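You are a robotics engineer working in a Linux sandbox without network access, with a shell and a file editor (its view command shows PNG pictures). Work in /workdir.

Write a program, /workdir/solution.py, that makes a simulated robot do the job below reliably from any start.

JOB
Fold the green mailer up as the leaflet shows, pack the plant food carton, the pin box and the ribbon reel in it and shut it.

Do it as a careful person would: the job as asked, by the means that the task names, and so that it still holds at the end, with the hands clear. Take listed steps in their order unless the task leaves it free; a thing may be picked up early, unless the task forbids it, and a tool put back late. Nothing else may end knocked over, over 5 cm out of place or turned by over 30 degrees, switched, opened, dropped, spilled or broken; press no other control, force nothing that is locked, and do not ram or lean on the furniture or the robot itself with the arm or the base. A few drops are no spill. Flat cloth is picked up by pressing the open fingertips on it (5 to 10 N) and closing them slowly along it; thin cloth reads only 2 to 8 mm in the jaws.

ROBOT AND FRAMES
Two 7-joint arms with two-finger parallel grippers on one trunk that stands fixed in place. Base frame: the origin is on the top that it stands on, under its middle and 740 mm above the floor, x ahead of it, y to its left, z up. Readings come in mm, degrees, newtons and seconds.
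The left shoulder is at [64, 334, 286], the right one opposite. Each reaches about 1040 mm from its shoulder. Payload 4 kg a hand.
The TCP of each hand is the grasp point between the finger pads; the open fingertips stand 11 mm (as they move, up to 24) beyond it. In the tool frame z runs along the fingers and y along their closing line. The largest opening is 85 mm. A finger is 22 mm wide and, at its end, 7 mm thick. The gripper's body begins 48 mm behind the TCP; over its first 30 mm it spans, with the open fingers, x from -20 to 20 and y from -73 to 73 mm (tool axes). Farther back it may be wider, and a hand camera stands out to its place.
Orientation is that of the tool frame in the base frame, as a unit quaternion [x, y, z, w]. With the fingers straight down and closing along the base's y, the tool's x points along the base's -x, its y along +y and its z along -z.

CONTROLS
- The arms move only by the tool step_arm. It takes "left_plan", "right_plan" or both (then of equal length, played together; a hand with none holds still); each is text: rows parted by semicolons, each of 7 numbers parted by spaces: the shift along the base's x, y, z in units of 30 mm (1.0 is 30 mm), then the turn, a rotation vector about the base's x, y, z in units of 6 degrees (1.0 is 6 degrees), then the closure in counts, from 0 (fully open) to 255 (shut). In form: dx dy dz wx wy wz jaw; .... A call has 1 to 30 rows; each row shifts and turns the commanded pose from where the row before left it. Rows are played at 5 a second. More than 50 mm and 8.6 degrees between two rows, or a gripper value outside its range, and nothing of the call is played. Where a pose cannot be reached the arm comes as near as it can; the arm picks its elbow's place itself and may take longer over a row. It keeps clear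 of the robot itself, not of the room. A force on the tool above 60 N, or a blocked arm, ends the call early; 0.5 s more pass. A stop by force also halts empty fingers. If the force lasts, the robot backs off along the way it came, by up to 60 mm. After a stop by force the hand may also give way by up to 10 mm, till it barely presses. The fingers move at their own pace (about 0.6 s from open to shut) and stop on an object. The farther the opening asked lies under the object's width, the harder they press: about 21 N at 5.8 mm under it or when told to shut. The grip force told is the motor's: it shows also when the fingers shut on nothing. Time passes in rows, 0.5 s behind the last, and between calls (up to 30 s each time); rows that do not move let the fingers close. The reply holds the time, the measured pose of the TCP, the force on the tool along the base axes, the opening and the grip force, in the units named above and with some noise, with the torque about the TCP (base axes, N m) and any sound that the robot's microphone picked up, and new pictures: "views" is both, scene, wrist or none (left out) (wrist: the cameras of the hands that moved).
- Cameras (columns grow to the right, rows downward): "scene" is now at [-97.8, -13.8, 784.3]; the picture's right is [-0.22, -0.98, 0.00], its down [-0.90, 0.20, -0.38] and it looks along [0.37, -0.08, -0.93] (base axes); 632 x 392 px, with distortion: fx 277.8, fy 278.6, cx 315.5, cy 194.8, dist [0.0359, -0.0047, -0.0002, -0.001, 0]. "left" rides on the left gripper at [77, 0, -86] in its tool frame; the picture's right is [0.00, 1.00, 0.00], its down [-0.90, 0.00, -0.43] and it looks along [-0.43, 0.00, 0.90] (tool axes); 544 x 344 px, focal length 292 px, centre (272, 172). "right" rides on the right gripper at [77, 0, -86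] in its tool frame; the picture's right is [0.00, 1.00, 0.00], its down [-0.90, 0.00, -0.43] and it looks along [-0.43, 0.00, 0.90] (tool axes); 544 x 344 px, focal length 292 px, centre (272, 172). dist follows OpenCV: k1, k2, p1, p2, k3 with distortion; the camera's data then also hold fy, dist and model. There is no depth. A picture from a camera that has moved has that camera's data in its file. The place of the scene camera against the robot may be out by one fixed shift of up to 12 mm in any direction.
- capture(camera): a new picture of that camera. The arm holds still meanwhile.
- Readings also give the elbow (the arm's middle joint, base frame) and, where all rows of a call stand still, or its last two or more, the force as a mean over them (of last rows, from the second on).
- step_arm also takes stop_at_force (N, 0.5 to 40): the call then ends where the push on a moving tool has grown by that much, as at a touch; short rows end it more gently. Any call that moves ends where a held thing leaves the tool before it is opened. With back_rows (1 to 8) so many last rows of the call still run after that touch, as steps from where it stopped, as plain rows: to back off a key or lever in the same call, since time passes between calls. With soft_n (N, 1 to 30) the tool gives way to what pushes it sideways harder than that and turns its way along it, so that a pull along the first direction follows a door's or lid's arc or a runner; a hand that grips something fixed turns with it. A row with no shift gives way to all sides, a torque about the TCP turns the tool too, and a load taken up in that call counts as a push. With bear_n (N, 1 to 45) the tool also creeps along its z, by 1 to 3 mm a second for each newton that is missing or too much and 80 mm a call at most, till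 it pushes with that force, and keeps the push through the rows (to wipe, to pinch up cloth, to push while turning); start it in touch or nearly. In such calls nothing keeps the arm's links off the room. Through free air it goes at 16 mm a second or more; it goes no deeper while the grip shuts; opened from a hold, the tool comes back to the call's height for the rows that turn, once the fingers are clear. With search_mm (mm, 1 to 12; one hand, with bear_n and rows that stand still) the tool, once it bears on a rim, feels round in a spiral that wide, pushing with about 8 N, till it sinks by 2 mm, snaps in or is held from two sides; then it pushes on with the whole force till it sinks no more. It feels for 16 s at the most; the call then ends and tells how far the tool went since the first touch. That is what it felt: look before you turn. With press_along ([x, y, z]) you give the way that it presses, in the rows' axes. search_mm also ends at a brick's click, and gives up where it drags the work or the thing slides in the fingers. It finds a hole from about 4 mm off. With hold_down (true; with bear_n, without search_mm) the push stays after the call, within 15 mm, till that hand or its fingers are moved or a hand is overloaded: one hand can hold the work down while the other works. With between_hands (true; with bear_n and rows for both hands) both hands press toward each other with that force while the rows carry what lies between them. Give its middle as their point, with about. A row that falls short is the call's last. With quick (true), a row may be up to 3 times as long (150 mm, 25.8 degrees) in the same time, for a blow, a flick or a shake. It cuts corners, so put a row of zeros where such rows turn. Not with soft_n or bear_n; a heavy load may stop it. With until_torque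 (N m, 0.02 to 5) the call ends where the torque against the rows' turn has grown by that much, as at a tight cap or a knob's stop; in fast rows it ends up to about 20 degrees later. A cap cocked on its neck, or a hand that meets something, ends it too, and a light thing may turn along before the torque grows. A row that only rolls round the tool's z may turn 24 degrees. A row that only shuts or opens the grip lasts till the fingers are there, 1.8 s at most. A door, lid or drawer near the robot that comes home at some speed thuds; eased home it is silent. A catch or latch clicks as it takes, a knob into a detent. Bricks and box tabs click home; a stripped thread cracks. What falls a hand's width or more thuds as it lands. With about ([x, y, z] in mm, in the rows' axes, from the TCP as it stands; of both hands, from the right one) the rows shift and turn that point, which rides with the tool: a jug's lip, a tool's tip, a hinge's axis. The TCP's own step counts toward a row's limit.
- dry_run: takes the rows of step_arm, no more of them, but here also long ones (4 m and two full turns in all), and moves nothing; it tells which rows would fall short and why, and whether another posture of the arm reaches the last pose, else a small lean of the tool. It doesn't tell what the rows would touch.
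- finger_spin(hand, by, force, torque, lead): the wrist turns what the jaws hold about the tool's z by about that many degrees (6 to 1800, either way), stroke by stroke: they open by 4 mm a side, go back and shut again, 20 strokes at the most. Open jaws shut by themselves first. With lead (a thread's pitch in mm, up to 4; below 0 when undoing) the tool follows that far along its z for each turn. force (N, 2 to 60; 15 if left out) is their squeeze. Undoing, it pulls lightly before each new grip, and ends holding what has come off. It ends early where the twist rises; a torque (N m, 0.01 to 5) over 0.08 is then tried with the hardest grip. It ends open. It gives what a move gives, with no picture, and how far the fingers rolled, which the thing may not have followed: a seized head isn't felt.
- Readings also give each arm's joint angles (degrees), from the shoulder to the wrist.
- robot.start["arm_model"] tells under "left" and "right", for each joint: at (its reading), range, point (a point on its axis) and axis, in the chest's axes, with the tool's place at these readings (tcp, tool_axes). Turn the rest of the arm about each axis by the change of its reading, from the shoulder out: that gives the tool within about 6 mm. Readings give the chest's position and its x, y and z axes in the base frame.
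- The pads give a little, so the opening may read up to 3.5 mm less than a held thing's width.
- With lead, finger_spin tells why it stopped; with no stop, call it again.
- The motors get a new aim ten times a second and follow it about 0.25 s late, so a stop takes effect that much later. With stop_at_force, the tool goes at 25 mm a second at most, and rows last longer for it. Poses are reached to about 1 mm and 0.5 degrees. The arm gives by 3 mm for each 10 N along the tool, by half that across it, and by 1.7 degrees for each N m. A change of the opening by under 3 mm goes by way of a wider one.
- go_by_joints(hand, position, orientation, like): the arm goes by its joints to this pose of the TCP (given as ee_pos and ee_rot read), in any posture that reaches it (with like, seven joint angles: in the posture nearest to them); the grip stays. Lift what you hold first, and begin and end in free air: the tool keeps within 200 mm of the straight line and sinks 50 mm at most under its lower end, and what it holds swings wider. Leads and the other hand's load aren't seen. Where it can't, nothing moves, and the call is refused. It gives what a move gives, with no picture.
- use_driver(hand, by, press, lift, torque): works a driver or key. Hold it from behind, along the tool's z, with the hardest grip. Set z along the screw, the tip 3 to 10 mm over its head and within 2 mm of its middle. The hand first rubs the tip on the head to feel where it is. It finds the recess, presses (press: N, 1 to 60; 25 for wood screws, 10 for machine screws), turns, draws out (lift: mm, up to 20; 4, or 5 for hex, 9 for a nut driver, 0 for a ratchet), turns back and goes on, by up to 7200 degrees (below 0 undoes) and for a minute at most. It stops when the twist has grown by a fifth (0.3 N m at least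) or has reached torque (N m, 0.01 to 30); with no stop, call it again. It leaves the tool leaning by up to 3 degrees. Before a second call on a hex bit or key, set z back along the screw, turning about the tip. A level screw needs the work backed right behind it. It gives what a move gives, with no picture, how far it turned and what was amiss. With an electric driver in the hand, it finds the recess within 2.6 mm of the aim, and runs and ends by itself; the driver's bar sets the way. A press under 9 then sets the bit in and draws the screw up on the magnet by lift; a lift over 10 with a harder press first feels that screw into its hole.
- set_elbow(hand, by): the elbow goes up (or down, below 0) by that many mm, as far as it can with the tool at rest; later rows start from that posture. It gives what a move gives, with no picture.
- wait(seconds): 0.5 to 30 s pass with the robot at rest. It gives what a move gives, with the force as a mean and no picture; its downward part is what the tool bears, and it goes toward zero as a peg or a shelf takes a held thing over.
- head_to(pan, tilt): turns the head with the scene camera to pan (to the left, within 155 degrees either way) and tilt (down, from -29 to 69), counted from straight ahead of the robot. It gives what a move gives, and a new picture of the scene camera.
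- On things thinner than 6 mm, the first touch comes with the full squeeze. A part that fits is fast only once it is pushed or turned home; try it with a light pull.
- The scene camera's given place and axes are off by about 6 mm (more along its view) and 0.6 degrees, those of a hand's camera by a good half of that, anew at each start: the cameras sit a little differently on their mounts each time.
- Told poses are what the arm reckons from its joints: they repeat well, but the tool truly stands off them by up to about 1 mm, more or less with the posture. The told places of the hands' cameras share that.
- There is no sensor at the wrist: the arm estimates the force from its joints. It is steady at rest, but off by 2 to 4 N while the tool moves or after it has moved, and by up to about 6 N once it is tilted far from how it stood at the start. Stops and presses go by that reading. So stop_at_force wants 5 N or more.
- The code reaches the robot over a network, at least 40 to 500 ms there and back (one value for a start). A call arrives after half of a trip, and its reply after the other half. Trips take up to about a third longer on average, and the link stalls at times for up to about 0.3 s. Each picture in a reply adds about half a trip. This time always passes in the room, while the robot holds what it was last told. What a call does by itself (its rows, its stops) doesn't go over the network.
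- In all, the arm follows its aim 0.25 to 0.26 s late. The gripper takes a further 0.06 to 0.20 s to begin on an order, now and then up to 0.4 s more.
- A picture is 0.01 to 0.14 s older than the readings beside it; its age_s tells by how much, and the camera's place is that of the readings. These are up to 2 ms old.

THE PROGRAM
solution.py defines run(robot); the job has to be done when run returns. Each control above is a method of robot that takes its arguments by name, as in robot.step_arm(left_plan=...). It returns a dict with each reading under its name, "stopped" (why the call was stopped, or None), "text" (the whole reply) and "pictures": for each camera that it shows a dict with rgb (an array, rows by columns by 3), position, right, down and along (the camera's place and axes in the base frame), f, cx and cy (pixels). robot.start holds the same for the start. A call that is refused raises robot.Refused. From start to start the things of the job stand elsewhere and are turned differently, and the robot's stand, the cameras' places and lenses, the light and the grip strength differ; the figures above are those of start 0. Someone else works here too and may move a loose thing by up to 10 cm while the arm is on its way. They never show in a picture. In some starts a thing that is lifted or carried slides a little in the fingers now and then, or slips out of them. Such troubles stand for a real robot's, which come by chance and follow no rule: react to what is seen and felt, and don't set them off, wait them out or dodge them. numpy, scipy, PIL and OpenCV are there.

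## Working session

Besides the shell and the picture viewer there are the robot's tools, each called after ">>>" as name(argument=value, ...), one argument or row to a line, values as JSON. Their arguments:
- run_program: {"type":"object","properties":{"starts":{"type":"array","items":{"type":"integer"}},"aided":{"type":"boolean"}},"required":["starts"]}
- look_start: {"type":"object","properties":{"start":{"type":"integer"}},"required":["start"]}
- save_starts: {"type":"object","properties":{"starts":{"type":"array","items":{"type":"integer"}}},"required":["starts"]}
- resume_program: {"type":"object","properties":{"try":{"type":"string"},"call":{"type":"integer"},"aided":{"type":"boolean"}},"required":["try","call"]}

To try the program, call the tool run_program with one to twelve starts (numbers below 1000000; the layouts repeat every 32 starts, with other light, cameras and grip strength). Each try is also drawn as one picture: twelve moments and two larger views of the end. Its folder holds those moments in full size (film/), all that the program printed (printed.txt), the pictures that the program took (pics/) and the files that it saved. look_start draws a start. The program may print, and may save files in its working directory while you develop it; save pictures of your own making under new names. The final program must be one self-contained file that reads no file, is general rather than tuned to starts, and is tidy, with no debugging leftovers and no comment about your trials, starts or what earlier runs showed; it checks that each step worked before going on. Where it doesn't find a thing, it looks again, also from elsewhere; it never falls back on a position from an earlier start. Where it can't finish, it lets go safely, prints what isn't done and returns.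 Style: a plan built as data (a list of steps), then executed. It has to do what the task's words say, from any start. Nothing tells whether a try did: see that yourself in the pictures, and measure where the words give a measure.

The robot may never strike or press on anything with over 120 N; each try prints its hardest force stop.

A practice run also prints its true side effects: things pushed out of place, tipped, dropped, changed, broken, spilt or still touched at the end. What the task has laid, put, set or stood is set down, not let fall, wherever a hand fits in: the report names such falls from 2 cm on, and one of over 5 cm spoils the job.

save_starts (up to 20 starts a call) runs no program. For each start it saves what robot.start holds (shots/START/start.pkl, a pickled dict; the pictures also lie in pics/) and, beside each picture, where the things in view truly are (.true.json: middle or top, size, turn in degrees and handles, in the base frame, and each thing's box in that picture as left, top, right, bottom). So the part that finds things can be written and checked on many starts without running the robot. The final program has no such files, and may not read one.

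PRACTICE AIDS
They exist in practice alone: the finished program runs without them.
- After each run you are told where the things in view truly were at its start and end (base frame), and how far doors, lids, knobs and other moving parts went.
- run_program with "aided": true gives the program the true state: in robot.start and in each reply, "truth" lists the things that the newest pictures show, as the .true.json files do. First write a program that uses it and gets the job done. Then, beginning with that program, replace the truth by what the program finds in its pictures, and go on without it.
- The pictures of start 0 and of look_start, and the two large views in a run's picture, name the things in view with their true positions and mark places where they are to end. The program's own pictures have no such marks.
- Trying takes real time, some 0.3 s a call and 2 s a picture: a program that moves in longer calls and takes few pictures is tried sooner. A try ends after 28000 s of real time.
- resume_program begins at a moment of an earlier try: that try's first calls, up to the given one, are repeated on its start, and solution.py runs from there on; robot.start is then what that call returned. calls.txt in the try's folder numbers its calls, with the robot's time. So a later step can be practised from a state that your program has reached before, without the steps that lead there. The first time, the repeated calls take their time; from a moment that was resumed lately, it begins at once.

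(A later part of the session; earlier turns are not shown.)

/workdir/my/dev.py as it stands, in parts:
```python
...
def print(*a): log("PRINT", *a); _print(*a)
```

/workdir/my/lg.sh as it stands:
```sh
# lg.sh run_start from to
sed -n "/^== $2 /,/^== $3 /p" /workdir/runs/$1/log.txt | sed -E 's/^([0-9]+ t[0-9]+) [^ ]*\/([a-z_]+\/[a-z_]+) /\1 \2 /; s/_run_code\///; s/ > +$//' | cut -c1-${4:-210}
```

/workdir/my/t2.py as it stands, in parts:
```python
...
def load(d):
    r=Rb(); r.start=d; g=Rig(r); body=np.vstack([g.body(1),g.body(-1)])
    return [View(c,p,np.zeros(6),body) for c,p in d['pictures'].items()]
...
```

```bash
cd /workdir && cp solution.py my/final_067.py && cat my/sheet.py | head -20; fs=""; for d in runs/067_*; do fs="$fs $(ls $d/pics/*left*.png | tail -1)"; done; python3 my/sheet.py /tmp/s.png 4 0.7 $fs; for d in runs/067_*; do echo $d $(cat $d/printed.txt | tr '\n' '|' | cut -c1-250); done
```

```text
import sys
from PIL import Image
def sheet(paths,out,cols=3,scale=1.0):
    ims=[Image.open(p).convert('RGB') for p in paths]
    ims=[i.resize((int(i.width*scale),int(i.height*scale)),Image.LANCZOS) for i in ims]
    w=max(i.width for i in ims);h=max(i.height for i in ims)
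    rows=(len(ims)+cols-1)//cols
    S=Image.new('RGB',(w*cols,h*rows))
    for k,i in enumerate(ims): S.paste(i,((k%cols)*w,(k//cols)*h))
    S.save(out)
if __name__=='__main__':
    sheet(sys.argv[4:],sys.argv[1],int(sys.argv[2]),float(sys.argv[3]))
runs/067_start3297 The mailer is folded, packed and shut.|
runs/067_start3301 make room on the bench: stopped in row 18 (left hand): the held thing left the tool; the commanded pose is now the measured one|The mailer is folded, packed and shut.|
runs/067_start3317 The mailer is folded, packed and shut.|
runs/067_start3318 The mailer is folded, packed and shut.|
runs/067_start3320 The mailer is folded, packed and shut.|
runs/067_start3321 The mailer is folded, packed and shut.|
runs/067_start3322 The mailer is folded, packed and shut.|
runs/067_start3323 The mailer is folded, packed and shut.|
runs/067_start3324 make room on the bench: stopped in row 13 (right hand): the held thing left the tool; the commanded pose is now the measured one|The mailer is folded, packed and shut.|
runs/067_start3325 The mailer is folded, packed and shut.|
runs/067_start3326 pack the ribbon reel: stopped in row 8 (left hand): the held thing left the tool; the commanded pose is now the measured one|The mailer is folded, packed and shut.|
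runs/067_start3327 The mailer is folded, packed and shut.|
```

View /tmp/s.png

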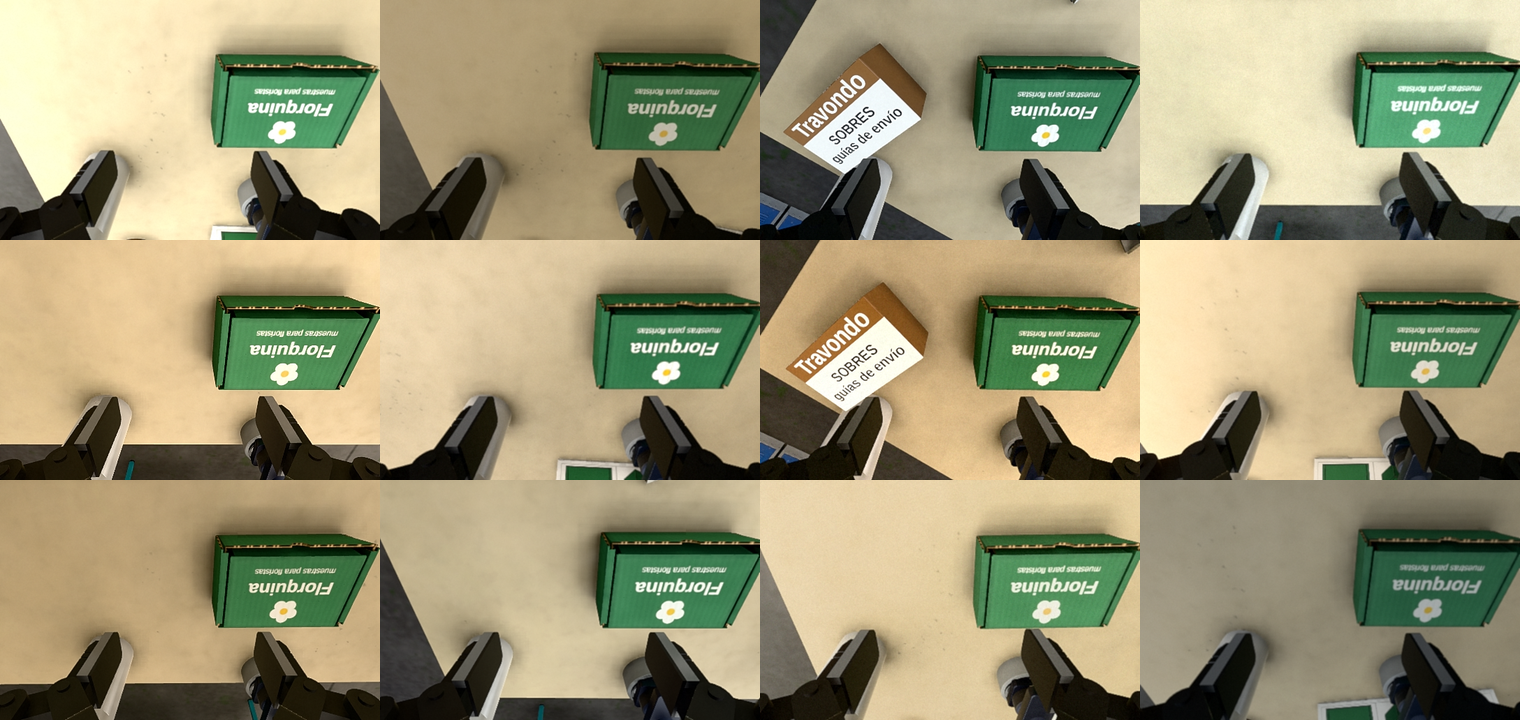

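```bash
cd /workdir && for d in runs/055_*; do echo $d; grep -n "@lea" $d/log.txt | sed 's/\(.\{0,130\}\).*\(@lea[^ ]*\).*/\1 ... \2/' | cut -c1-200; done; cat my/src/f_room.py
```

```text
runs/055_start0
runs/055_start10
runs/055_start11
runs/055_start14
runs/055_start15
runs/055_start17
runs/055_start21
199:220 t434 run_code/carry/go_aside/travel/fly | r (-314,-84,370) F(0,0,-1) w85 >   ... @lea=576,-92,133,-49,0
263:289 t559 _run_code/pack/transfer/travel/fly | r (-63,-134,95) F(-2,0,-1) w44 >  @pin=378,-32,100,-163,0  ... @lea=578,-87,133,-50,0
runs/055_start23
13:11 t31 /transfer/pick/close_in/travel/fly | r (344,110,141) F(0,-1,-2) w85 >   ... @lea=-221,-141,133,76,0
runs/055_start26
277:304 t535 /transfer/pick/close_in/travel/fly | r (-485,-271,114) F(-1,1,1) w85 >   ... @lea=571,-133,133,-47,0
runs/055_start3
236:261 t438 /transfer/pick/close_in/travel/fly | r (-586,157,114) F(0,1,0) w79 >   ... @lea=-255,-330,133,83,0
runs/055_start6
415:455 see  BW=84  ... @lea=575,-80,133,-106,0
runs/055_start7
# ---------------------------------------------------------------- the bench, and ways about it

CELL = 10
GROUND = np.moveaxis(np.mgrid[-500:1200:CELL, -1000:1000:CELL, 0:1][..., 0], 0, -1).astype(float)


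def on_plan(plan, points):
    """What a plan of the ground says at these points."""
    cells = np.rint((points[..., :2] - GROUND[0, 0, :2]) / CELL)
    return plan[tuple(np.moveaxis(np.clip(cells, 0, np.array(plan.shape) - 1).astype(int), -1, 0))]


def distance_plan(mask):
    """How far each cell lies from a region (below 0: within it)."""
    if not mask.any():
        return np.full(mask.shape, 1e3)
    outside, inside = ndimage.distance_transform_edt(~mask), ndimage.distance_transform_edt(mask)
    return CELL * np.where(mask, 0.5 - inside, outside - 0.5)


def convex(mask):
    outline = cv2.convexHull(cv2.findNonZero(np.uint8(mask)))
    return cv2.fillConvexPoly(np.zeros(mask.shape, np.uint8), outline, 1) > 0


class Room:
    """The bench top, the things on it that are not part of the job, and the frame behind them."""

    def __init__(self, views, blank_place):
        labels = np.array([np.where(view.hidden(GROUND, 20, PEDESTALS), UNKNOWN, view.label_at(GROUND))
                           for view in views])
        bare = ndimage.binary_opening((labels == TABLE).any(axis=0), iterations=2)
        pieces = ndimage.label(bare)[0]
        if not bare[norm(GROUND) < 700].any():
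            raise Trouble("the bench is not in view")
        top = convex(np.isin(pieces, pieces[bare & (norm(GROUND) < 700)]))
        near = norm(GROUND[..., :2] - blank_place[:2]) < 330
        bare[near] |= BLANK.margin(to_local(blank_place, GROUND[near])) > -12
        other = (labels == CLUTTER).any(axis=0) & top & ~bare
        pieces, count = ndimage.label(ndimage.binary_dilation(other, iterations=12, mask=top & ~bare))
        height = np.zeros(top.shape)
        for piece in (other & (pieces == n + 1) for n in range(count)):
            if piece.sum() > 40 and distance_plan(convex(piece)).min() < -20:
                height = np.maximum(height, self.heights(convex(piece) & ~bare, blank_place))
        self.within, self.clear = -distance_plan(top), distance_plan(height > 0)
        self.points = np.vstack([GROUND[height > z] + UP * z for z in range(0, 280, 14)])
        self.back = self.back_edge(top, height > 0)

    @staticmethod
    def heights(piece, blank_place):
        """A large thing is taken for a board that leans back from its edge that faces the blank."""
        if piece.sum() < 400:
            return 100.0 * piece
        corners = cv2.approxPolyDP(cv2.convexHull(np.float32(GROUND[piece][:, :2])), 15, True)[:, 0]
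        ends = np.stack([corners, np.roll(corners, -1, axis=0)], axis=1)
        first, last = ends[np.linalg.det(ends - blank_place[:2]).argmin()]
        along, depth, _ = np.moveaxis(to_local(vec(*first, bearing(*(last - first)[::-1])), GROUND), -1, 0)
        beyond_ends = np.maximum(-along, along - norm(last - first))
        board = (depth > 0) & (depth < 210) & (beyond_ends < 8 + depth / 8)
        return np.clip(10 + 1.35 * depth, 10, 280) * (piece | board)

    @staticmethod
    def back_edge(top, taken):
        """The outward normal and the offset of the long edge at which the other things stand."""
        corners = cv2.boxPoints(cv2.minAreaRect(np.float32(GROUND[top][:, :2])))
        normal = unit(vec(*min(corners[1] - corners[0], corners[2] - corners[1], key=norm), 0))
        if not taken.any():
            return normal, np.inf
        normal *= np.sign(normal @ (GROUND[taken].mean(axis=0) - GROUND[top].mean(axis=0)))
        return normal, (GROUND[top] @ normal).max()


class Space:
    """What one arm has to keep clear of: the room, some more points, and the other arm's balls."""

    def __init__(self, room, side, things=(), other_arm=None):
        self.room, self.side, self.other_arm = room, side, other_arm
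        self.tree = cKDTree(np.vstack([room.points, *things]))

    def cost(self, ways, ease=1.0):
        """For each waypoint: nought if the arm can be there, else by how much it cannot.
        ease weighs the arm's own limits against touching things."""
        arm = Arm(self.side, ways)
        balls = arm.balls()
        centres, radii = balls[..., :3], balls[..., 3]
        normal, offset = self.room.back
        free = np.minimum(self.tree.query(centres, distance_upper_bound=70)[0], offset - 10 - centres @ normal)
        strain, free = arm.strain(), (free - radii).min(axis=1)
        cost = ease * (strain + 10 * shortfall(8, strain)) + shortfall(free, 8) + 4 * shortfall(free, -4)
        return cost if self.other_arm is None else cost + shortfall(gap(balls, self.other_arm), 15)

    def posture(self, way):
        """Joint angles for a waypoint: the elbow up, or turned a little away from a frame that is near."""
        arm, shoulder = Arm(self.side, [way]), SHOULDER[self.side]
        normal, offset = self.room.back
        if offset - arm.elbow[0] @ normal < 260:
            away = 12 * np.sign(np.cross(normal, arm.wrist[0] - shoulder)[2])
            arm = Arm(self.side, [way], shoulder + about_z(away) @ (arm.elbow[0] - shoulder))
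        return arm.joints()[0]

    def flight(self, start, goal, roll=0.0):
        """The cost and the waypoints of the clearest of some arcs round the shoulder from one
        waypoint to another; roll is about how far the wrist is wound up at the start."""
        first, last = to_polar(self.side, start), to_polar(self.side, goal)
        first[5] = roll + wrap(first[5] - roll)
        part = np.linspace(0, 1, 3 + int(max(norm(goal.tip - start.tip) / 45, abs(last[5] - first[5]) / 16)))
        options = []
        for lift, arch, pull in itertools.product((-1000, 0, 60, 130, 220), (0, 120), (0, -70, 70, -140)):
            polar = first + part[:, None] * (last - first)
            polar[:, 2] = np.maximum(polar[:, 2], max(first[2], last[2]) + lift)
            polar[:, 1:3] += vec(pull, arch) * np.sin(np.pi * part)[:, None]
            rising, sinking = (np.linspace(a, b, int(abs(b[2] - a[2]) / 45 + 0.99) + 1)[1:]
                               for a, b in ((first, polar[0]), (polar[-1], last)))
            polar = np.vstack([rising, polar[1:], sinking])
            widths = np.linspace(start.width, goal.width, len(polar))
            path = [from_polar(self.side, row, goal.but(width=width)) for row, width in zip(polar, widths)]
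            options.append((self.cost(path, 0.25).sum(), path))
            if options[-1][0] == 0:
                break
        return min(options, key=lambda option: option[0] + path_length(option[1]) / 45)


def best_place(room, nominal, card, work):
    """The place near a nominal one that has room for these points of the card and for
    work = {side: waypoints}, with the bench under every fingertip that goes down to it."""
    spaces = {side: Space(room, side) for side in work}
    low = np.array([way.tip for ways in work.values() for way in ways if way.tip[2] < 6] + [np.zeros(3)])

    def cost(place):
        points = to_base(place, card)
        raised = np.c_[points, np.where(points[:, 2] > 15, 0, -1e3)]
        return (sum(spaces[side].cost([way.at(place) for way in ways]).max() for side, ways in work.items())
                + shortfall(on_plan(room.clear, points), 10).max() + 3 * shortfall(gap(raised, TRUNK), 12)
                + 2 * shortfall(on_plan(room.within, to_base(place, low)), 5).max()
                + 0.1 * norm((place - nominal) * vec(1, 1, 3)))

    def improved(place):
        steps = [vec(*step) * vec(1, 1, 0.4) for step in itertools.product((0, -1, 1), repeat=3)]
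        for size in (32, 32, 16, 16, 8, 8, 4):
            place = min((place + size * step for step in steps), key=cost)
        return place

    best = improved(nominal) if cost(nominal) else nominal
    if cost(best) > 20:
        best = min(best, *(improved(nominal + vec(0, 0, yaw)) for yaw in (-22, 22)), key=cost)
    return best


class Route:
    """The best ways to slide the flat blank to a goal, from everywhere on a grid."""

    MIDDLE = vec(0, 52, 0)
    OUTLINE = BLANK.edge_point[BLANK.edge_is_cut][::3]
    STEP = vec(20, 20, 15)

    def __init__(self, room, goal):
        self.room = room
        grid = np.moveaxis(np.mgrid[-9:20, -32:33, 0:24], 0, -1)
        self.nodes = self.centred(goal) + grid.reshape(-1, 3) * self.STEP
        index = np.arange(len(self.nodes)).reshape(grid.shape[:3])
        toll = np.concatenate([self.toll(nodes) for nodes in np.array_split(self.nodes, 20)])
        tails = np.concatenate([np.roll(index, step, (0, 1, 2)).ravel()
                                for step in list(itertools.product((-1, 0, 1), repeat=3))[:13]])
        heads = np.tile(index.ravel(), 13)
        weights = self.length(self.nodes[heads] - self.nodes[tails]) * (2 + toll[heads] + toll[tails])
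        self.onward = dijkstra(sparse.csr_matrix((weights, (heads, tails))), False, index[9, 32, 0], True)[1]

    @classmethod
    def centred(cls, place, sign=1):
        """The place of the blank's middle; with sign -1, the other way round."""
        return vec(*to_base(place, sign * cls.MIDDLE)[:2], place[2])

    @staticmethod
    def length(change):
        return np.hypot(norm(change[..., :2]), 3.5 * wrap(change[..., 2]))

    def toll(self, nodes):
        turned = (self.OUTLINE - self.MIDDLE) @ turn(nodes[:, 2:] * UP).transpose(0, 2, 1)
        return (0.3 * shortfall(on_plan(self.room.clear, nodes[:, None] + turned), 25).max(axis=1)
                + 0.05 * shortfall(np.minimum(on_plan(self.room.within, nodes) - 30, nodes[:, 0]), 130))

    def onward_from(self, place):
        """The places of the blank from here to the goal."""
        node, path = self.length(self.nodes - self.centred(place)).argmin(), []
        while node >= 0:
            path.append(self.centred(self.nodes[node], -1))
            node = self.onward[node]
        return path

    def stops(self, place):
        """The places on the way that one straight stroke can reach, the farthest first."""
        here, nodes = self.centred(place), np.array([self.centred(stop) for stop in self.onward_from(place)])
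        nodes[:, 2] = here[2] + wrap(nodes[:, 2] - here[2])
        allowed = np.maximum.accumulate(self.toll(np.vstack([here, nodes])))[1:] + 2
        straight = [node for node, limit in zip(nodes[2:], allowed[2:])
                    if self.length(node - here) < 185 and self.toll(np.linspace(here, node, 6)).max() < limit]
        return [self.centred(node, -1) for node in straight[::-1] + [nodes[:2][-1]]]


def drag_stroke(spaces, place, goal):
    """Paths for two fingertips that drag the blank to a goal, and what is amiss with them.
    The tips slip on the card, so they have to shift and turn farther than it does."""
    axes = turn([0, 25, 0]) @ hanging(0)
    spots = BLANK.face_point[BLANK.margin(BLANK.face_point) > 18]
    pairs = np.random.default_rng(0).choice(spots, (6000, 2))
    pairs = pairs[(abs(norm(pairs[:, 0] - pairs[:, 1]) - 215) < 60)
                  & (to_base(goal, pairs[:, 0] - pairs[:, 1])[:, 1] > goal[1])]
    start, end = to_base(place, pairs), to_base(goal, pairs)
    middle = start.mean(axis=1, keepdims=True)
    parts = np.linspace(0, 1, 5)
    tips = np.array([middle + part / 0.8 * (end.mean(axis=1, keepdims=True) - middle)
                     + (start - middle) @ about_z(part / 0.55 * (goal[2] - place[2])).T for part in parts])
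    tips[..., 2] = 3 + extent(axes, UP)
    amiss = sum(shortfall(BLANK.margin(to_local(place + part * (goal - place), at.reshape(-1, 3))), 20)
                for part, at in zip(parts, tips)).reshape(-1, 2).sum(axis=1)
    amiss += shortfall(on_plan(spaces[1].room.within, tips), 15).max(axis=(0, 2))
    amiss += 0.2 * shortfall(tips[:, :, 0, 1] - tips[:, :, 1, 1], 110).max(axis=0)
    for n, side in enumerate(HAND):
        cells, cell = np.unique(np.rint(tips[:, :, n].reshape(-1, 3) / CELL), axis=0, return_inverse=True)
        amiss += spaces[side].cost([Way(tip, axes) for tip in cells * CELL])[cell].reshape(5, -1).max(axis=0)
    effort = 0.02 * norm(tips[-1] - tips[0]).max(axis=1) + 0.01 * norm(pairs.mean(axis=1) - Route.MIDDLE)
    options = []
    for pair in np.argsort(amiss + effort)[:150]:
        paths = {side: [Way(tip, axes) for tip in tips[:, pair, n]] for n, side in enumerate(HAND)}
        crowding = shortfall(gap(*(Arm(side, paths[side]).balls() for side in HAND)), 12).max()
        options.append((amiss[pair] + crowding + effort[pair], amiss[pair] + crowding, paths))
    return min(options, key=lambda option: option[0])[1:]
```

```bash
cd /workdir && sh my/lg.sh 055_start6 0 3 150 | grep -v " see \| J \|DRY\|GOOD" | tail -50; ls runs/055_start6/pics/*scene.png | tr '\n' ' ' | sed 's#runs/055_start6/pics/##g; s/_scene.png//g'
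```

```text
36 t60 clear_bench/park | r (417,169,109) F(-1,0,-1) w82
39 t68 travel/fly | r (-224,151,114) F(2,1,0) w80
40 t71 travel/fly | r (-328,-37,113) F(0,1,0) w79
42 t73 pick/close_in | r (-332,-36,28) F(1,0,1) w79
  GRASP plant food carton right (50,168,4) (91,498,4,0,0,-98)
44 t76 close_on/close_on | r (-332,-36,4) F(0,1,2) w79
45 t78 close_on/close_on | r (-332,-36,29) F(1,1,-2) w50 >  @pla=53,168,33,-6,0  
46 t83 travel/fly | r (-444,257,35) F(1,-1,0) w50 >  @pla=341,291,39,60,0  
47 t84 park/transfer | r (-445,257,20) F(0,0,0) w50 >  @pla=341,292,24,60,0  
48 t85 transfer/put | r (-445,258,4) F(0,0,3) w50 >  @pla=342,292,8,60,0  
49 t88 put/release | r (-445,258,38) F(1,0,0) w58
50 t89 clear_bench/park | r (-444,258,113) F(0,1,0) w78
== 2 slide the blank to the middle (call 51, cpu 5)
  FIT 0.93 (97,-162,272) err[-1.7, -1.2, -0.2] 
53 t96 travel/fly | r (49,82,53) F(-1,1,0) w0
55 t104 travel/fly | l (-50,206,52) F(0,-1,-1) w0
56 t111 slide_blank/drag | l (-130,152,6) F(4,1,7) w0 | r (26,117,6) F(5,-3,10) w0 >  @gre=114,-167,2,-74,0  
57 t117 slide_blank/drag | l (-176,89,68) F(0,0,-1) w0 | r (-32,162,68) F(1,1,-1) w0 >  @gre=150,-173,2,-49,0  
  FIT 0.95 (148,-174,311) err[-1.7, -0.9, 0.2] 
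59 t120 travel/fly | r (71,-26,53) F(0,2,1) w0
60 t122 travel/fly | l (51,135,53) F(0,0,-3) w0
61 t129 slide_blank/drag | l (-50,145,7) F(4,-1,6) w0 | r (69,36,6) F(0,-6,9) w0 >  @gre=154,-158,2,-31,0  
62 t136 slide_blank/drag | l (-129,124,47) F(0,-2,-1) w0 | r (32,140,47) F(0,1,-2) w0 >  @gre=170,-138,2,-6,0  
63 t137 slide_blank/drag | l (-129,124,68) F(0,-3,-1) w0 | r (32,140,67) F(2,0,0) w0
  FIT 0.95 (167,-139,354) err[-2.6, -1.4, 0.3] 
65 t140 travel/fly | r (-31,-45,52) F(1,0,1) w0
66 t142 travel/fly | l (12,136,53) F(-1,-1,0) w0
67 t148 slide_blank/drag | l (-77,157,7) F(3,-1,8) w0 | r (32,11,6) F(-2,-6,9) w0 >  @gre=178,-112,2,11,0  
68 t152 slide_blank/drag | l (-100,153,68) F(-2,-3,-2) w0 | r (48,41,68) F(1,-1,-1) w0 >  @gre=180,-103,2,17,0  
  FIT 0.95 (177,-104,377) err[-3.1, -0.9, -0.1] 
70 t155 travel/fly | r (-109,28,53) F(-1,-2,0) w0
71 t157 travel/fly | l (30,98,53) F(-2,-3,-1) w0
72 t164 slide_blank/drag | l (-31,163,7) F(3,-2,6) w0 | r (-16,11,7) F(-6,-3,9) w0 >  @gre=196,-58,2,43,0  
73 t166 slide_blank/drag | l (-43,166,68) F(-1,-1,-2) w0 | r (1,15,67) F(0,-1,-1) w0 >  @gre=197,-55,2,44,0  
  FIT 0.97 (194,-57,404) err[-3.2, -2.1, 0.2] 
75 t168 travel/fly | r (-69,-10,53) F(2,-1,0) w0
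76 t171 travel/fly | l (90,-9,52) F(-2,0,-1) w0
77 t178 slide_blank/drag | l (103,80,6) F(0,-4,8) w0 | r (3,-39,6) F(-6,0,8) w0 >  @gre=211,-33,2,63,0  
78 t183 slide_blank/drag | l (88,121,68) F(-1,-1,-1) w0 | r (69,-38,69) F(0,-1,-2) w0 >  @gre=225,-16,2,80,0  
  FIT 0.93 (222,-18,440) err[-2.6, -1.7, -0.2] 
80 t185 travel/fly | l (51,117,53) F(-1,0,-2) w0 | r (-89,-26,53) F(0,-2,0) w0
82 t192 slide_blank/drag | l (33,149,68) F(-2,0,0) w0 | r (-53,-32,68) F(-1,-1,-1) w0 >  @gre=210,4,2,94,0  
  FIT 0.93 (207,2,454) err[-3.0, -1.6, -0.4] 
84 t194 travel/fly | l (49,117,53) F(-2,1,-2) w0 | r (-70,-27,53) F(-1,-1,1) w0
85 t198 slide_blank/drag | l (59,107,68) F(-1,1,-1) w0 | r (-78,-22,68) F(0,-1,0) w0 >  @gre=212,3,2,91,0  
  FIT 0.92 (209,2,451) err[-2.5, -1.4, 0.2] 
87 t202 travel/fly | l (135,-45,216) F(-3,3,-1) w85 | r (-135,-45,215) F(1,-1,0) w85
93 t211 travel/fly | l (135,-45,215) F(-3,2,0) w85 | r (-135,-44,215) F(0,-1,0) w85
  FIT 0.96 (213,3,91) err[0.6, 0.0, 0.4] 
== 3 fold the front wall up (call 96, cpu 10)
000 001 008 011 065 075 083 089 095 101 105 108 112 116 136 145 153 164 170 184 191 199 210 216 228 239 250 265 274 279 290 308 316 322 332 336 337 345 363 383 401 414 419 432 437 445 453 468 488 
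```

```bash
cd /workdir && p=runs/055_start6/pics; python3 my/sheet.py /tmp/s.png 4 0.62 $(for n in 001 065 075 083 089 095 101 112 265 308 401 488; do echo $p/${n}_scene.png; done)
```

```text
(no output)
```

View /tmp/s.png

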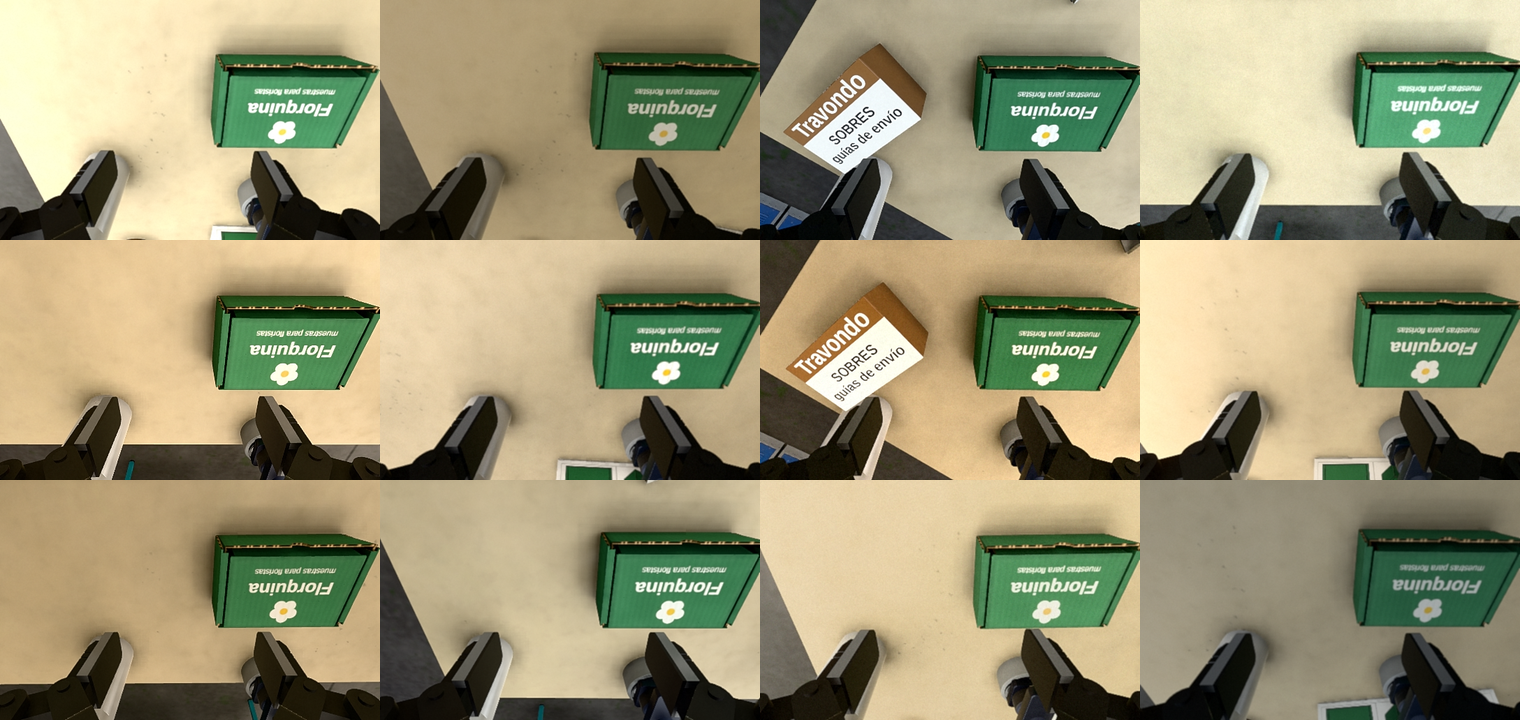

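```bash
cd /workdir && ls shots | head -40 | tr '\n' ' '; ls shots/6 shots/6/pics; cat runs/055_start6/pics/001_scene.json; cat > my/t16.py <<'EOF'
import sys,glob,json,cv2,numpy as np
def leaf(l):
    for f in glob.glob(f'/workdir/shots/{l}/pics/*.true.json'):
        d=json.load(open(f)); d=d if isinstance(d,list) else d.get('things',d.get('truth'))
        for t in d:
            if t['name']=='leaflet': return t
for d in sorted(sum((glob.glob(f'/workdir/runs/{p}') for p in sys.argv[1:]),[])):
    l=int(d.split('start')[1])%32; t=leaf(l)
    if not t or t['centre'][0]<200: continue
    fs=sorted(glob.glob(d+'/pics/*scene.png'))[1:]
    c=json.load(open(fs[0][:-3]+'json')); p=np.array(t['centre'])-c['position']; z=p@c['along']
    u,v=c['cx']+c['f']*(p@c['right'])/z,c['cy']+c['f']*(p@c['down'])/z
    a=cv2.imread(fs[0],0); m=np.zeros_like(a); cv2.circle(m,(int(u),int(v)),58,255,-1)
    pts=cv2.goodFeaturesToTrack(a,60,0.05,6,mask=m)[:,0].astype(int); pts=pts[(pts[:,1]>7)]
    out=[];last=np.zeros(2)
    for f in fs[1:]:
        if abs(np.array(json.load(open(f[:-3]+'json'))['along'])-c['along']).max()>0.02: continue
        b=cv2.copyMakeBorder(cv2.imread(f,0),40,40,40,40,0); ds=[]
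        for x,y in pts:
            r=cv2.matchTemplate(b[y+40-37:y+40+38,x+40-37:x+40+38],a[y-7:y+8,x-7:x+8],cv2.TM_CCOEFF_NORMED)
            if r.max()>0.9: ds.append(np.array(np.unravel_index(r.argmax(),r.shape))[::-1]-30)
        if len(ds)<6: continue
        s=np.median(ds,axis=0)*z/c['f']
        if np.abs(s-last).max()>4: out.append(f"{f.split('/')[-1][:3]}({prev}):{s.round().astype(int).tolist()}"); last=s
        prev=f.split('/')[-1][:3]
    print(d[14:],l,t['centre'][:2],*out)
EOF
python3 my/t16.py '055*' '056*' '067*'
```

```text
0 1 10 11 12 13 14 15 16 17 18 19 2 20 21 22 23 24 25 26 27 28 29 3 30 31 4 5 6 7 8 9 shots/6:
pics
start.pkl

shots/6/pics:
000_left.json
000_left.png
000_left.true.json
000_right.json
000_right.png
000_right.true.json
000_scene.json
000_scene.png
000_scene.true.json
{"position": [-97.6, -0.1, 783.4], "right": [-0.0012, -1.0, 0.0], "down": [-0.9317, 0.0012, -0.3631], "along": [0.3631, -0.0004, -0.9317], "f": 257.8, "cx": 315.5, "cy": 194.8, "fy": 258.6, "dist": [0.0359, -0.0047, -0.0002, -0.001, 0], "model": "radial", "age_s": 0.021}055_start10 10 [565.0, 136.0]
055_start11 11 [596.0, -366.0]
055_start14 14 [580.0, 71.0]
055_start15 15 [533.0, 245.0]
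055_start17 17 [524.0, 152.0]
055_start21 21 [572.0, -96.0] 202(190):[-7, -7] 255(244):[-13, -7]
055_start26 26 [551.0, -139.0] 037(031):[7, -4] 101(080):[-11, -18] 193(182):[-4, -11] 258(247):[-12, -21] 378(365):[-5, -9] 383(378):[-12, -21]
055_start6 6 [554.0, -148.0] 383(363):[-69, -20] 432(419):[-72, -10] 437(432):[-69, -20] 468(453):[-72, -13]
055_start7 7 [517.0, 368.0]
056_start3204 4 [522.0, 275.0] 061(009):[-25, -5] 109(105):[-27, 0] 133(113):[-22, -3] 286(275):[-26, 0]
056_start3208 8 [527.0, -270.0]
056_start3220 20 [558.0, 190.0]
067_start3317 21 [572.0, -96.0] 035(029):[0, 11] 046(035):[0, 0] 259(246):[-15, -6] 378(365):[-11, -5] 383(378):[-15, -6]
067_start3318 22 [569.0, -25.0] 366(347):[-43, -5]
067_start3320 24 [598.0, 78.0]
067_start3322 26 [551.0, -139.0] 037(031):[19, -11] 068(061):[12, -12] 097(077):[6, -19] 257(246):[3, -12] 414(397):[3, -19]
067_start3324 28 [565.0, 315.0]
067_start3325 29 [507.0, -103.0] 114(094):[-3, -6]
```

```bash
cd /workdir && sh my/lg.sh 055_start6 16 19 170 | grep -v " see \|DRY"; ls runs/055_start6/pics | sed -n '/345_/,/402_/p' | grep png | tr '\n' ' '; sed -n 1,90p my/src/b_arm.py
```

```text
== 16 pack the plant food carton (call 286, cpu 17)
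287 t574 keep_hold/let_go | l (92,-25,100) F(-1,2,1) w30
288 t575 travel/fly | l (135,-45,216) F(-1,1,-2) w85
289 t577 travel/fly | l J (0,0,0) q(38,6,6,117,-4,62,-30) like(33,0,-4,-31)
  FIT 0.83 (240,30,90) err[-2.0, 0.1, 0.2] LWT=87/90 LIW=92/89
293 t583 travel/fly | r (-481,-168,370) F(0,0,0) w85
294 t585 travel/fly | r J (0,0,0) q(-15,21,1,70,5,107,16) like(-15,0,5,16)
296 t589 travel/fly | l (276,-112,113) F(-1,2,-1) w78
297 t591 travel/fly | l J (0,0,0) q(-4,18,1,125,-13,43,-45) like(-5,0,-12,-46)
  GOOD plant food carton None (342,292,60)
299 t594 travel/fly | l (420,-171,370) F(-2,2,-1) w85
300 t596 pick/find
  GOOD plant food carton None (342,292,60)
303 t599 travel/fly | l (299,-111,370) F(-1,0,-1) w85 | r (-360,-108,369) F(-2,-1,-1) w85
304 t601 pick/find
305 t603 pick/find
  GOOD plant food carton (343,299,60) (342,292,60)
308 t606 travel/fly | r (-481,-168,370) F(0,-1,0) w85
310 t610 travel/fly | l (285,-114,114) F(-4,2,0) w78
  GOOD plant food carton None (342,292,60)
312 t614 travel/fly | l (419,-171,370) F(-2,0,-1) w85
313 t615 pick/find
  GOOD plant food carton (342,291,60) (342,292,60)
317 t620 travel/fly | l (277,-112,114) F(0,1,0) w78
  GOOD plant food carton None (342,292,60)
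319 t622 pick/close_in | l (265,-105,29) F(-1,1,-1) w78
  GOOD plant food carton None (342,292,60)
  GRASP plant food carton left (342,291,5) (2,310,5,0,10,58)
321 t625 close_on/close_on | l (261,-103,6) F(-2,0,-2) w78
322 t627 close_on/close_on | l (260,-103,31) F(-1,3,-1) w50 >  @pla=342,292,33,60,0  
323 t631 travel/fly | l (-1,-25,111) F(-3,1,0) w50 >  @pla=267,29,114,0,0  
324 t633 travel/fly | l J (0,0,0) q(48,26,-1,111,-9,50,-43) like(49,0,-10,-42)
325 t634 pack/transfer | l (0,-2,95) F(-3,1,-1) w50 >  @pla=243,30,98,0,0  
326 t639 transfer/put | l (0,-2,8) F(-3,0,0) w50 >  @pla=243,30,11,0,0  
327 t642 put/release | l (0,-26,112) F(-1,1,-2) w58
328 t646 travel/fly | l (135,-45,215) F(-2,3,0) w85 | r (-135,-45,215) F(-1,-1,0) w85
329 t648 travel/fly | r J (0,0,0) q(38,10,-3,111,-4,63,-39) like(41,0,-4,-39)
  FIT 0.84 (240,30,90) err[-2.0, -0.3, 0.2] LWT=87/90 LIW=92/89
== 17 pack the pin box (call 332, cpu 19)
333 t653 travel/fly | l (420,-171,370) F(-2,0,0) w85
334 t656 travel/fly | l J (0,0,0) q(-15,21,1,70,5,106,16) like(-15,0,5,16)
336 t659 travel/fly | r (-490,-98,113) F(-1,0,0) w73
337 t661 travel/fly | r J (0,0,0) q(-24,16,1,127,0,37,6) like(-25,0,0,5)
  GOOD pin box (341,-460,160) (343,-461,160)
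339 t663 pick/close_in | r (-490,-100,27) F(0,-1,1) w73
  GOOD pin box (342,-460,160) (343,-461,160)
  GRASP pin box right (341,-460,4) (-25,310,4,0,0,5)
341 t666 close_on/close_on | r (-490,-99,3) F(-1,0,1) w73
342 t668 close_on/close_on | r (-490,-100,28) F(-2,-1,-1) w44 >  @pin=342,-460,33,160,0  
343 t674 travel/fly | r (0,-25,109) F(-1,-1,-1) w44 >  @pin=266,30,114,180,0  
344 t675 pack/transfer | r (0,-2,94) F(0,-1,0) w44 >  @pin=243,29,99,-180,0  
345 t679 transfer/put | r (0,-2,22) F(0,0,2) w44 >  @pin=243,30,27,-180,0  
346 t682 put/release | r (0,-25,110) F(0,1,-1) w52
347 t686 travel/fly | l (135,-45,215) F(-1,0,-2) w85 | r (-135,-44,215) F(0,0,-1) w85
348 t687 travel/fly | l J (0,0,0) q(32,6,0,117,-4,62,-30) like(33,0,-4,-31)
  FIT 0.84 (240,30,90) err[-2.1, -0.2, 0.2] LWT=87/90 LIW=92/89
== 18 pack the ribbon reel (call 351, cpu 20)
352 t693 travel/fly | l (420,-171,370) F(-1,1,-2) w85
354 t698 travel/fly | r (-580,-9,114) F(-1,-1,-1) w82
355 t701 travel/fly | r J (0,0,0) q(-49,15,0,129,0,36,49) like(-49,0,0,49)
  GOOD ribbon reel (251,-551,0) (252,-551,-69)
357 t704 pick/close_in | r (-581,-10,27) F(0,-1,1) w82
  GOOD ribbon reel (252,-551,0) (252,-551,-69)
  GRASP ribbon reel right (251,-551,4) (-49,292,4,0,0,49)
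359 t706 close_on/close_on | r (-581,-10,3) F(0,-1,2) w82
360 t708 close_on/close_on | r (-581,-10,29) F(0,-1,-3) w54 >  @rib=252,-551,33,-69,0  
361 t715 travel/fly | r (0,-25,109) F(-1,-2,0) w54 >  @rib=266,30,114,-69,0  
362 t717 pack/transfer | r (0,-2,94) F(0,-2,-1) w54 >  @rib=242,30,99,-69,0  
363 t720 transfer/put | r (0,-2,38) F(-1,-1,1) w54 >  @rib=243,30,43,-69,0  
364 t723 put/release | r (0,-25,112) F(0,0,0) w63
365 t726 travel/fly | l (134,-45,215) F(-1,2,0) w85 | r (-134,-45,216) F(0,-1,0) w85
  FIT 0.83 (240,30,90) err[-1.8, -0.4, 0.2] LWT=87/90 LIW=92/89
== 19 fold the first wing in (call 368, cpu 21)
345_scene.png 346_left.png 347_right.png 350_left.png 352_left.png 363_scene.png 364_left.png 365_right.png 371_right.png 373_right.png 383_scene.png 384_left.png 385_right.png 390_right.png 392_right.png 401_scene.png # ---------------------------------------------------------------- the robot's body

SHOULDER = {side: vec(60, 330 * side, 285.6) for side in HAND}
UPPER_ARM, FOREARM, WRIST_TO_TCP = 420.8, 314.3, 309.4
MAST = np.array([(32, 0, 108, 48)] + [(25 - 0.24 * z, 0, z, 28) for z in range(150, 700, 35)], float)
PEDESTALS = np.array([(0, 0, 25, 54), (0, 0, 70, 48)]
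                     + [(60, 330 * side, z, 52) for side in HAND for z in range(30, 320, 40)], float)
TRUNK = np.vstack([MAST, PEDESTALS])
UPPER_ARM_ROOM = {side: np.array([(60, 330 * side, z, 66) for z in range(290, 460, 40)], float) for side in HAND}


def gap(balls, others):
    """The least clearance between two sets of balls (x, y, z, radius), for each pose."""
    a, b = balls[..., :, None, :], others[..., None, :, :]
    return (norm(a[..., :3] - b[..., :3]) - a[..., 3] - b[..., 3]).min(axis=(-1, -2))


class Arm:
    """One arm at each of some waypoints, its elbow up or as near as can be to a given place."""

    # Balls in the tool's frame: x, y, z, radius, and how y follows half the opening.
    GRIPPER = np.array(
        [(0, k * y, z, r, k * follows) for k in (1, -1) for y, z, r, follows in
         ((4, 8, 12, 1), (7, -9, 14, 1), (18, -29, 18, 1), (34, -46, 20, 0.5), (48, -66, 22, 0))]
        + [(0, 0, -60, 28, 0), (72, 0, -98, 26, 0), (55, 25, -165, 25, 0), (55, -25, -165, 25, 0)]
        + [(0, 0, -z, 42, 0) for z in range(105, 316, 35)], float)
    LOAD = np.array([(x, 0, 8, 26, 0) for x in (-32, 32)], float)

    def __init__(self, side, ways, elbow=None):
        self.side = side
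        self.shape = np.vstack([self.GRIPPER, self.LOAD]) if ways[0].squeeze else self.GRIPPER
        self.axes = np.array([way.axes for way in ways])
        self.width = np.array([way.width for way in ways], float)
        self.along = self.axes[:, :, 2]
        self.tcp = np.array([way.tip for way in ways]) - self.along * finger_overhang(self.width)[:, None]
        self.wrist = self.tcp - WRIST_TO_TCP * self.along
        self.span = norm(self.wrist - SHOULDER[side])
        out = unit(self.wrist - SHOULDER[side])
        toward = UP if elbow is None else elbow - SHOULDER[side]
        up = unit(toward - out * dot(out, toward)[:, None])
        cos = np.clip((UPPER_ARM ** 2 + self.span ** 2 - FOREARM ** 2)
                      / (2 * UPPER_ARM * self.span), -0.999, 0.999)[:, None]
        self.elbow = SHOULDER[side] + UPPER_ARM * (cos * out + np.sqrt(1 - cos ** 2) * up)

    def hand_balls(self):
        local = np.repeat(self.shape[None, :, :4], len(self.tcp), axis=0)
        local[:, :, 1] += self.shape[:, 4] * self.width[:, None] / 2
        local[:, :, :3] = self.tcp[:, None] + local[:, :, :3] @ self.axes.transpose(0, 2, 1)
        return local

    def balls(self):
        links = np.concatenate([np.linspace(self.wrist, self.elbow, 8, axis=1),
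                                np.linspace(self.elbow, SHOULDER[self.side], 9, axis=1)], axis=1)
        links = np.concatenate([links, np.full(links.shape[:2] + (1,), 48.0)], axis=2)
        return np.concatenate([self.hand_balls(), links], axis=1)

    def joints(self):
        """The joint angles: each is the angle between the axes of the joints on either side of it."""
        links = [UP, unit(self.elbow - SHOULDER[self.side]), unit(self.wrist - self.elbow), self.along]
        shoulder, elbow, wrist = (unit(np.cross(a, b)) for a, b in zip(links, links[1:]))
        shoulder *= np.sign(dot(shoulder, elbow))[:, None]
        axes = [vec(0, 1, 0), UP, shoulder, links[1], elbow, links[2], wrist, links[3], -self.axes[:, :, 1]]
        angles = [bearing(dot(np.cross(a, c), b), dot(a, c)) for a, b, c in zip(axes, axes[1:], axes[2:])]
        return np.transpose(angles) * vec(-self.side, 1, self.side, 1, self.side, 1, self.side)

    def strain(self):
        """Zero where the pose is within reach and clear of the trunk, else by how much it is not."""
        twist, bend, roll = self.joints().T[4:]
        return (shortfall(self.span, 255) + shortfall(715, self.span)
                + shortfall(norm((self.wrist - SHOULDER[self.side])[:, :2]), 150)
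                + shortfall(bend, 10) + shortfall(112, bend)
                + shortfall(100, abs(twist)) + shortfall(155, abs(roll))
                + shortfall(gap(self.balls()[:, :-11], np.vstack([TRUNK, UPPER_ARM_ROOM[-self.side]])), 10))


def to_polar(side, way):
    """The wrist's bearing and distance from the shoulder, the tip's height, the tool's lean and its roll."""
    wrist = way.tip - (WRIST_TO_TCP + 20) * way.axes[:, 2] - SHOULDER[side]
    azimuth = bearing(wrist[1], wrist[0])
    lean = unit(np.cross(way.axes[:, 2], UP)) * np.degrees(np.arccos(np.clip(-way.axes[2, 2], -1, 1)))
    heading = bearing(*(turn(-lean) @ way.axes)[1::-1, 0])
    return vec(azimuth, norm(wrist[:2]), way.tip[2], *(lean @ about_z(heading))[:2], wrap(heading - azimuth))


def from_polar(side, polar, like):
    azimuth, distance, height, lean_x, lean_y, roll = polar
    axes = about_z(azimuth + roll) @ turn([lean_x, lean_y, 0]) @ hanging(0)
    tip = SHOULDER[side] + distance * vec(cosd(azimuth), sind(azimuth), 0) + (WRIST_TO_TCP + 20) * axes[:, 2]
    return like.but(tip=vec(tip[0], tip[1], height), axes=axes)
```

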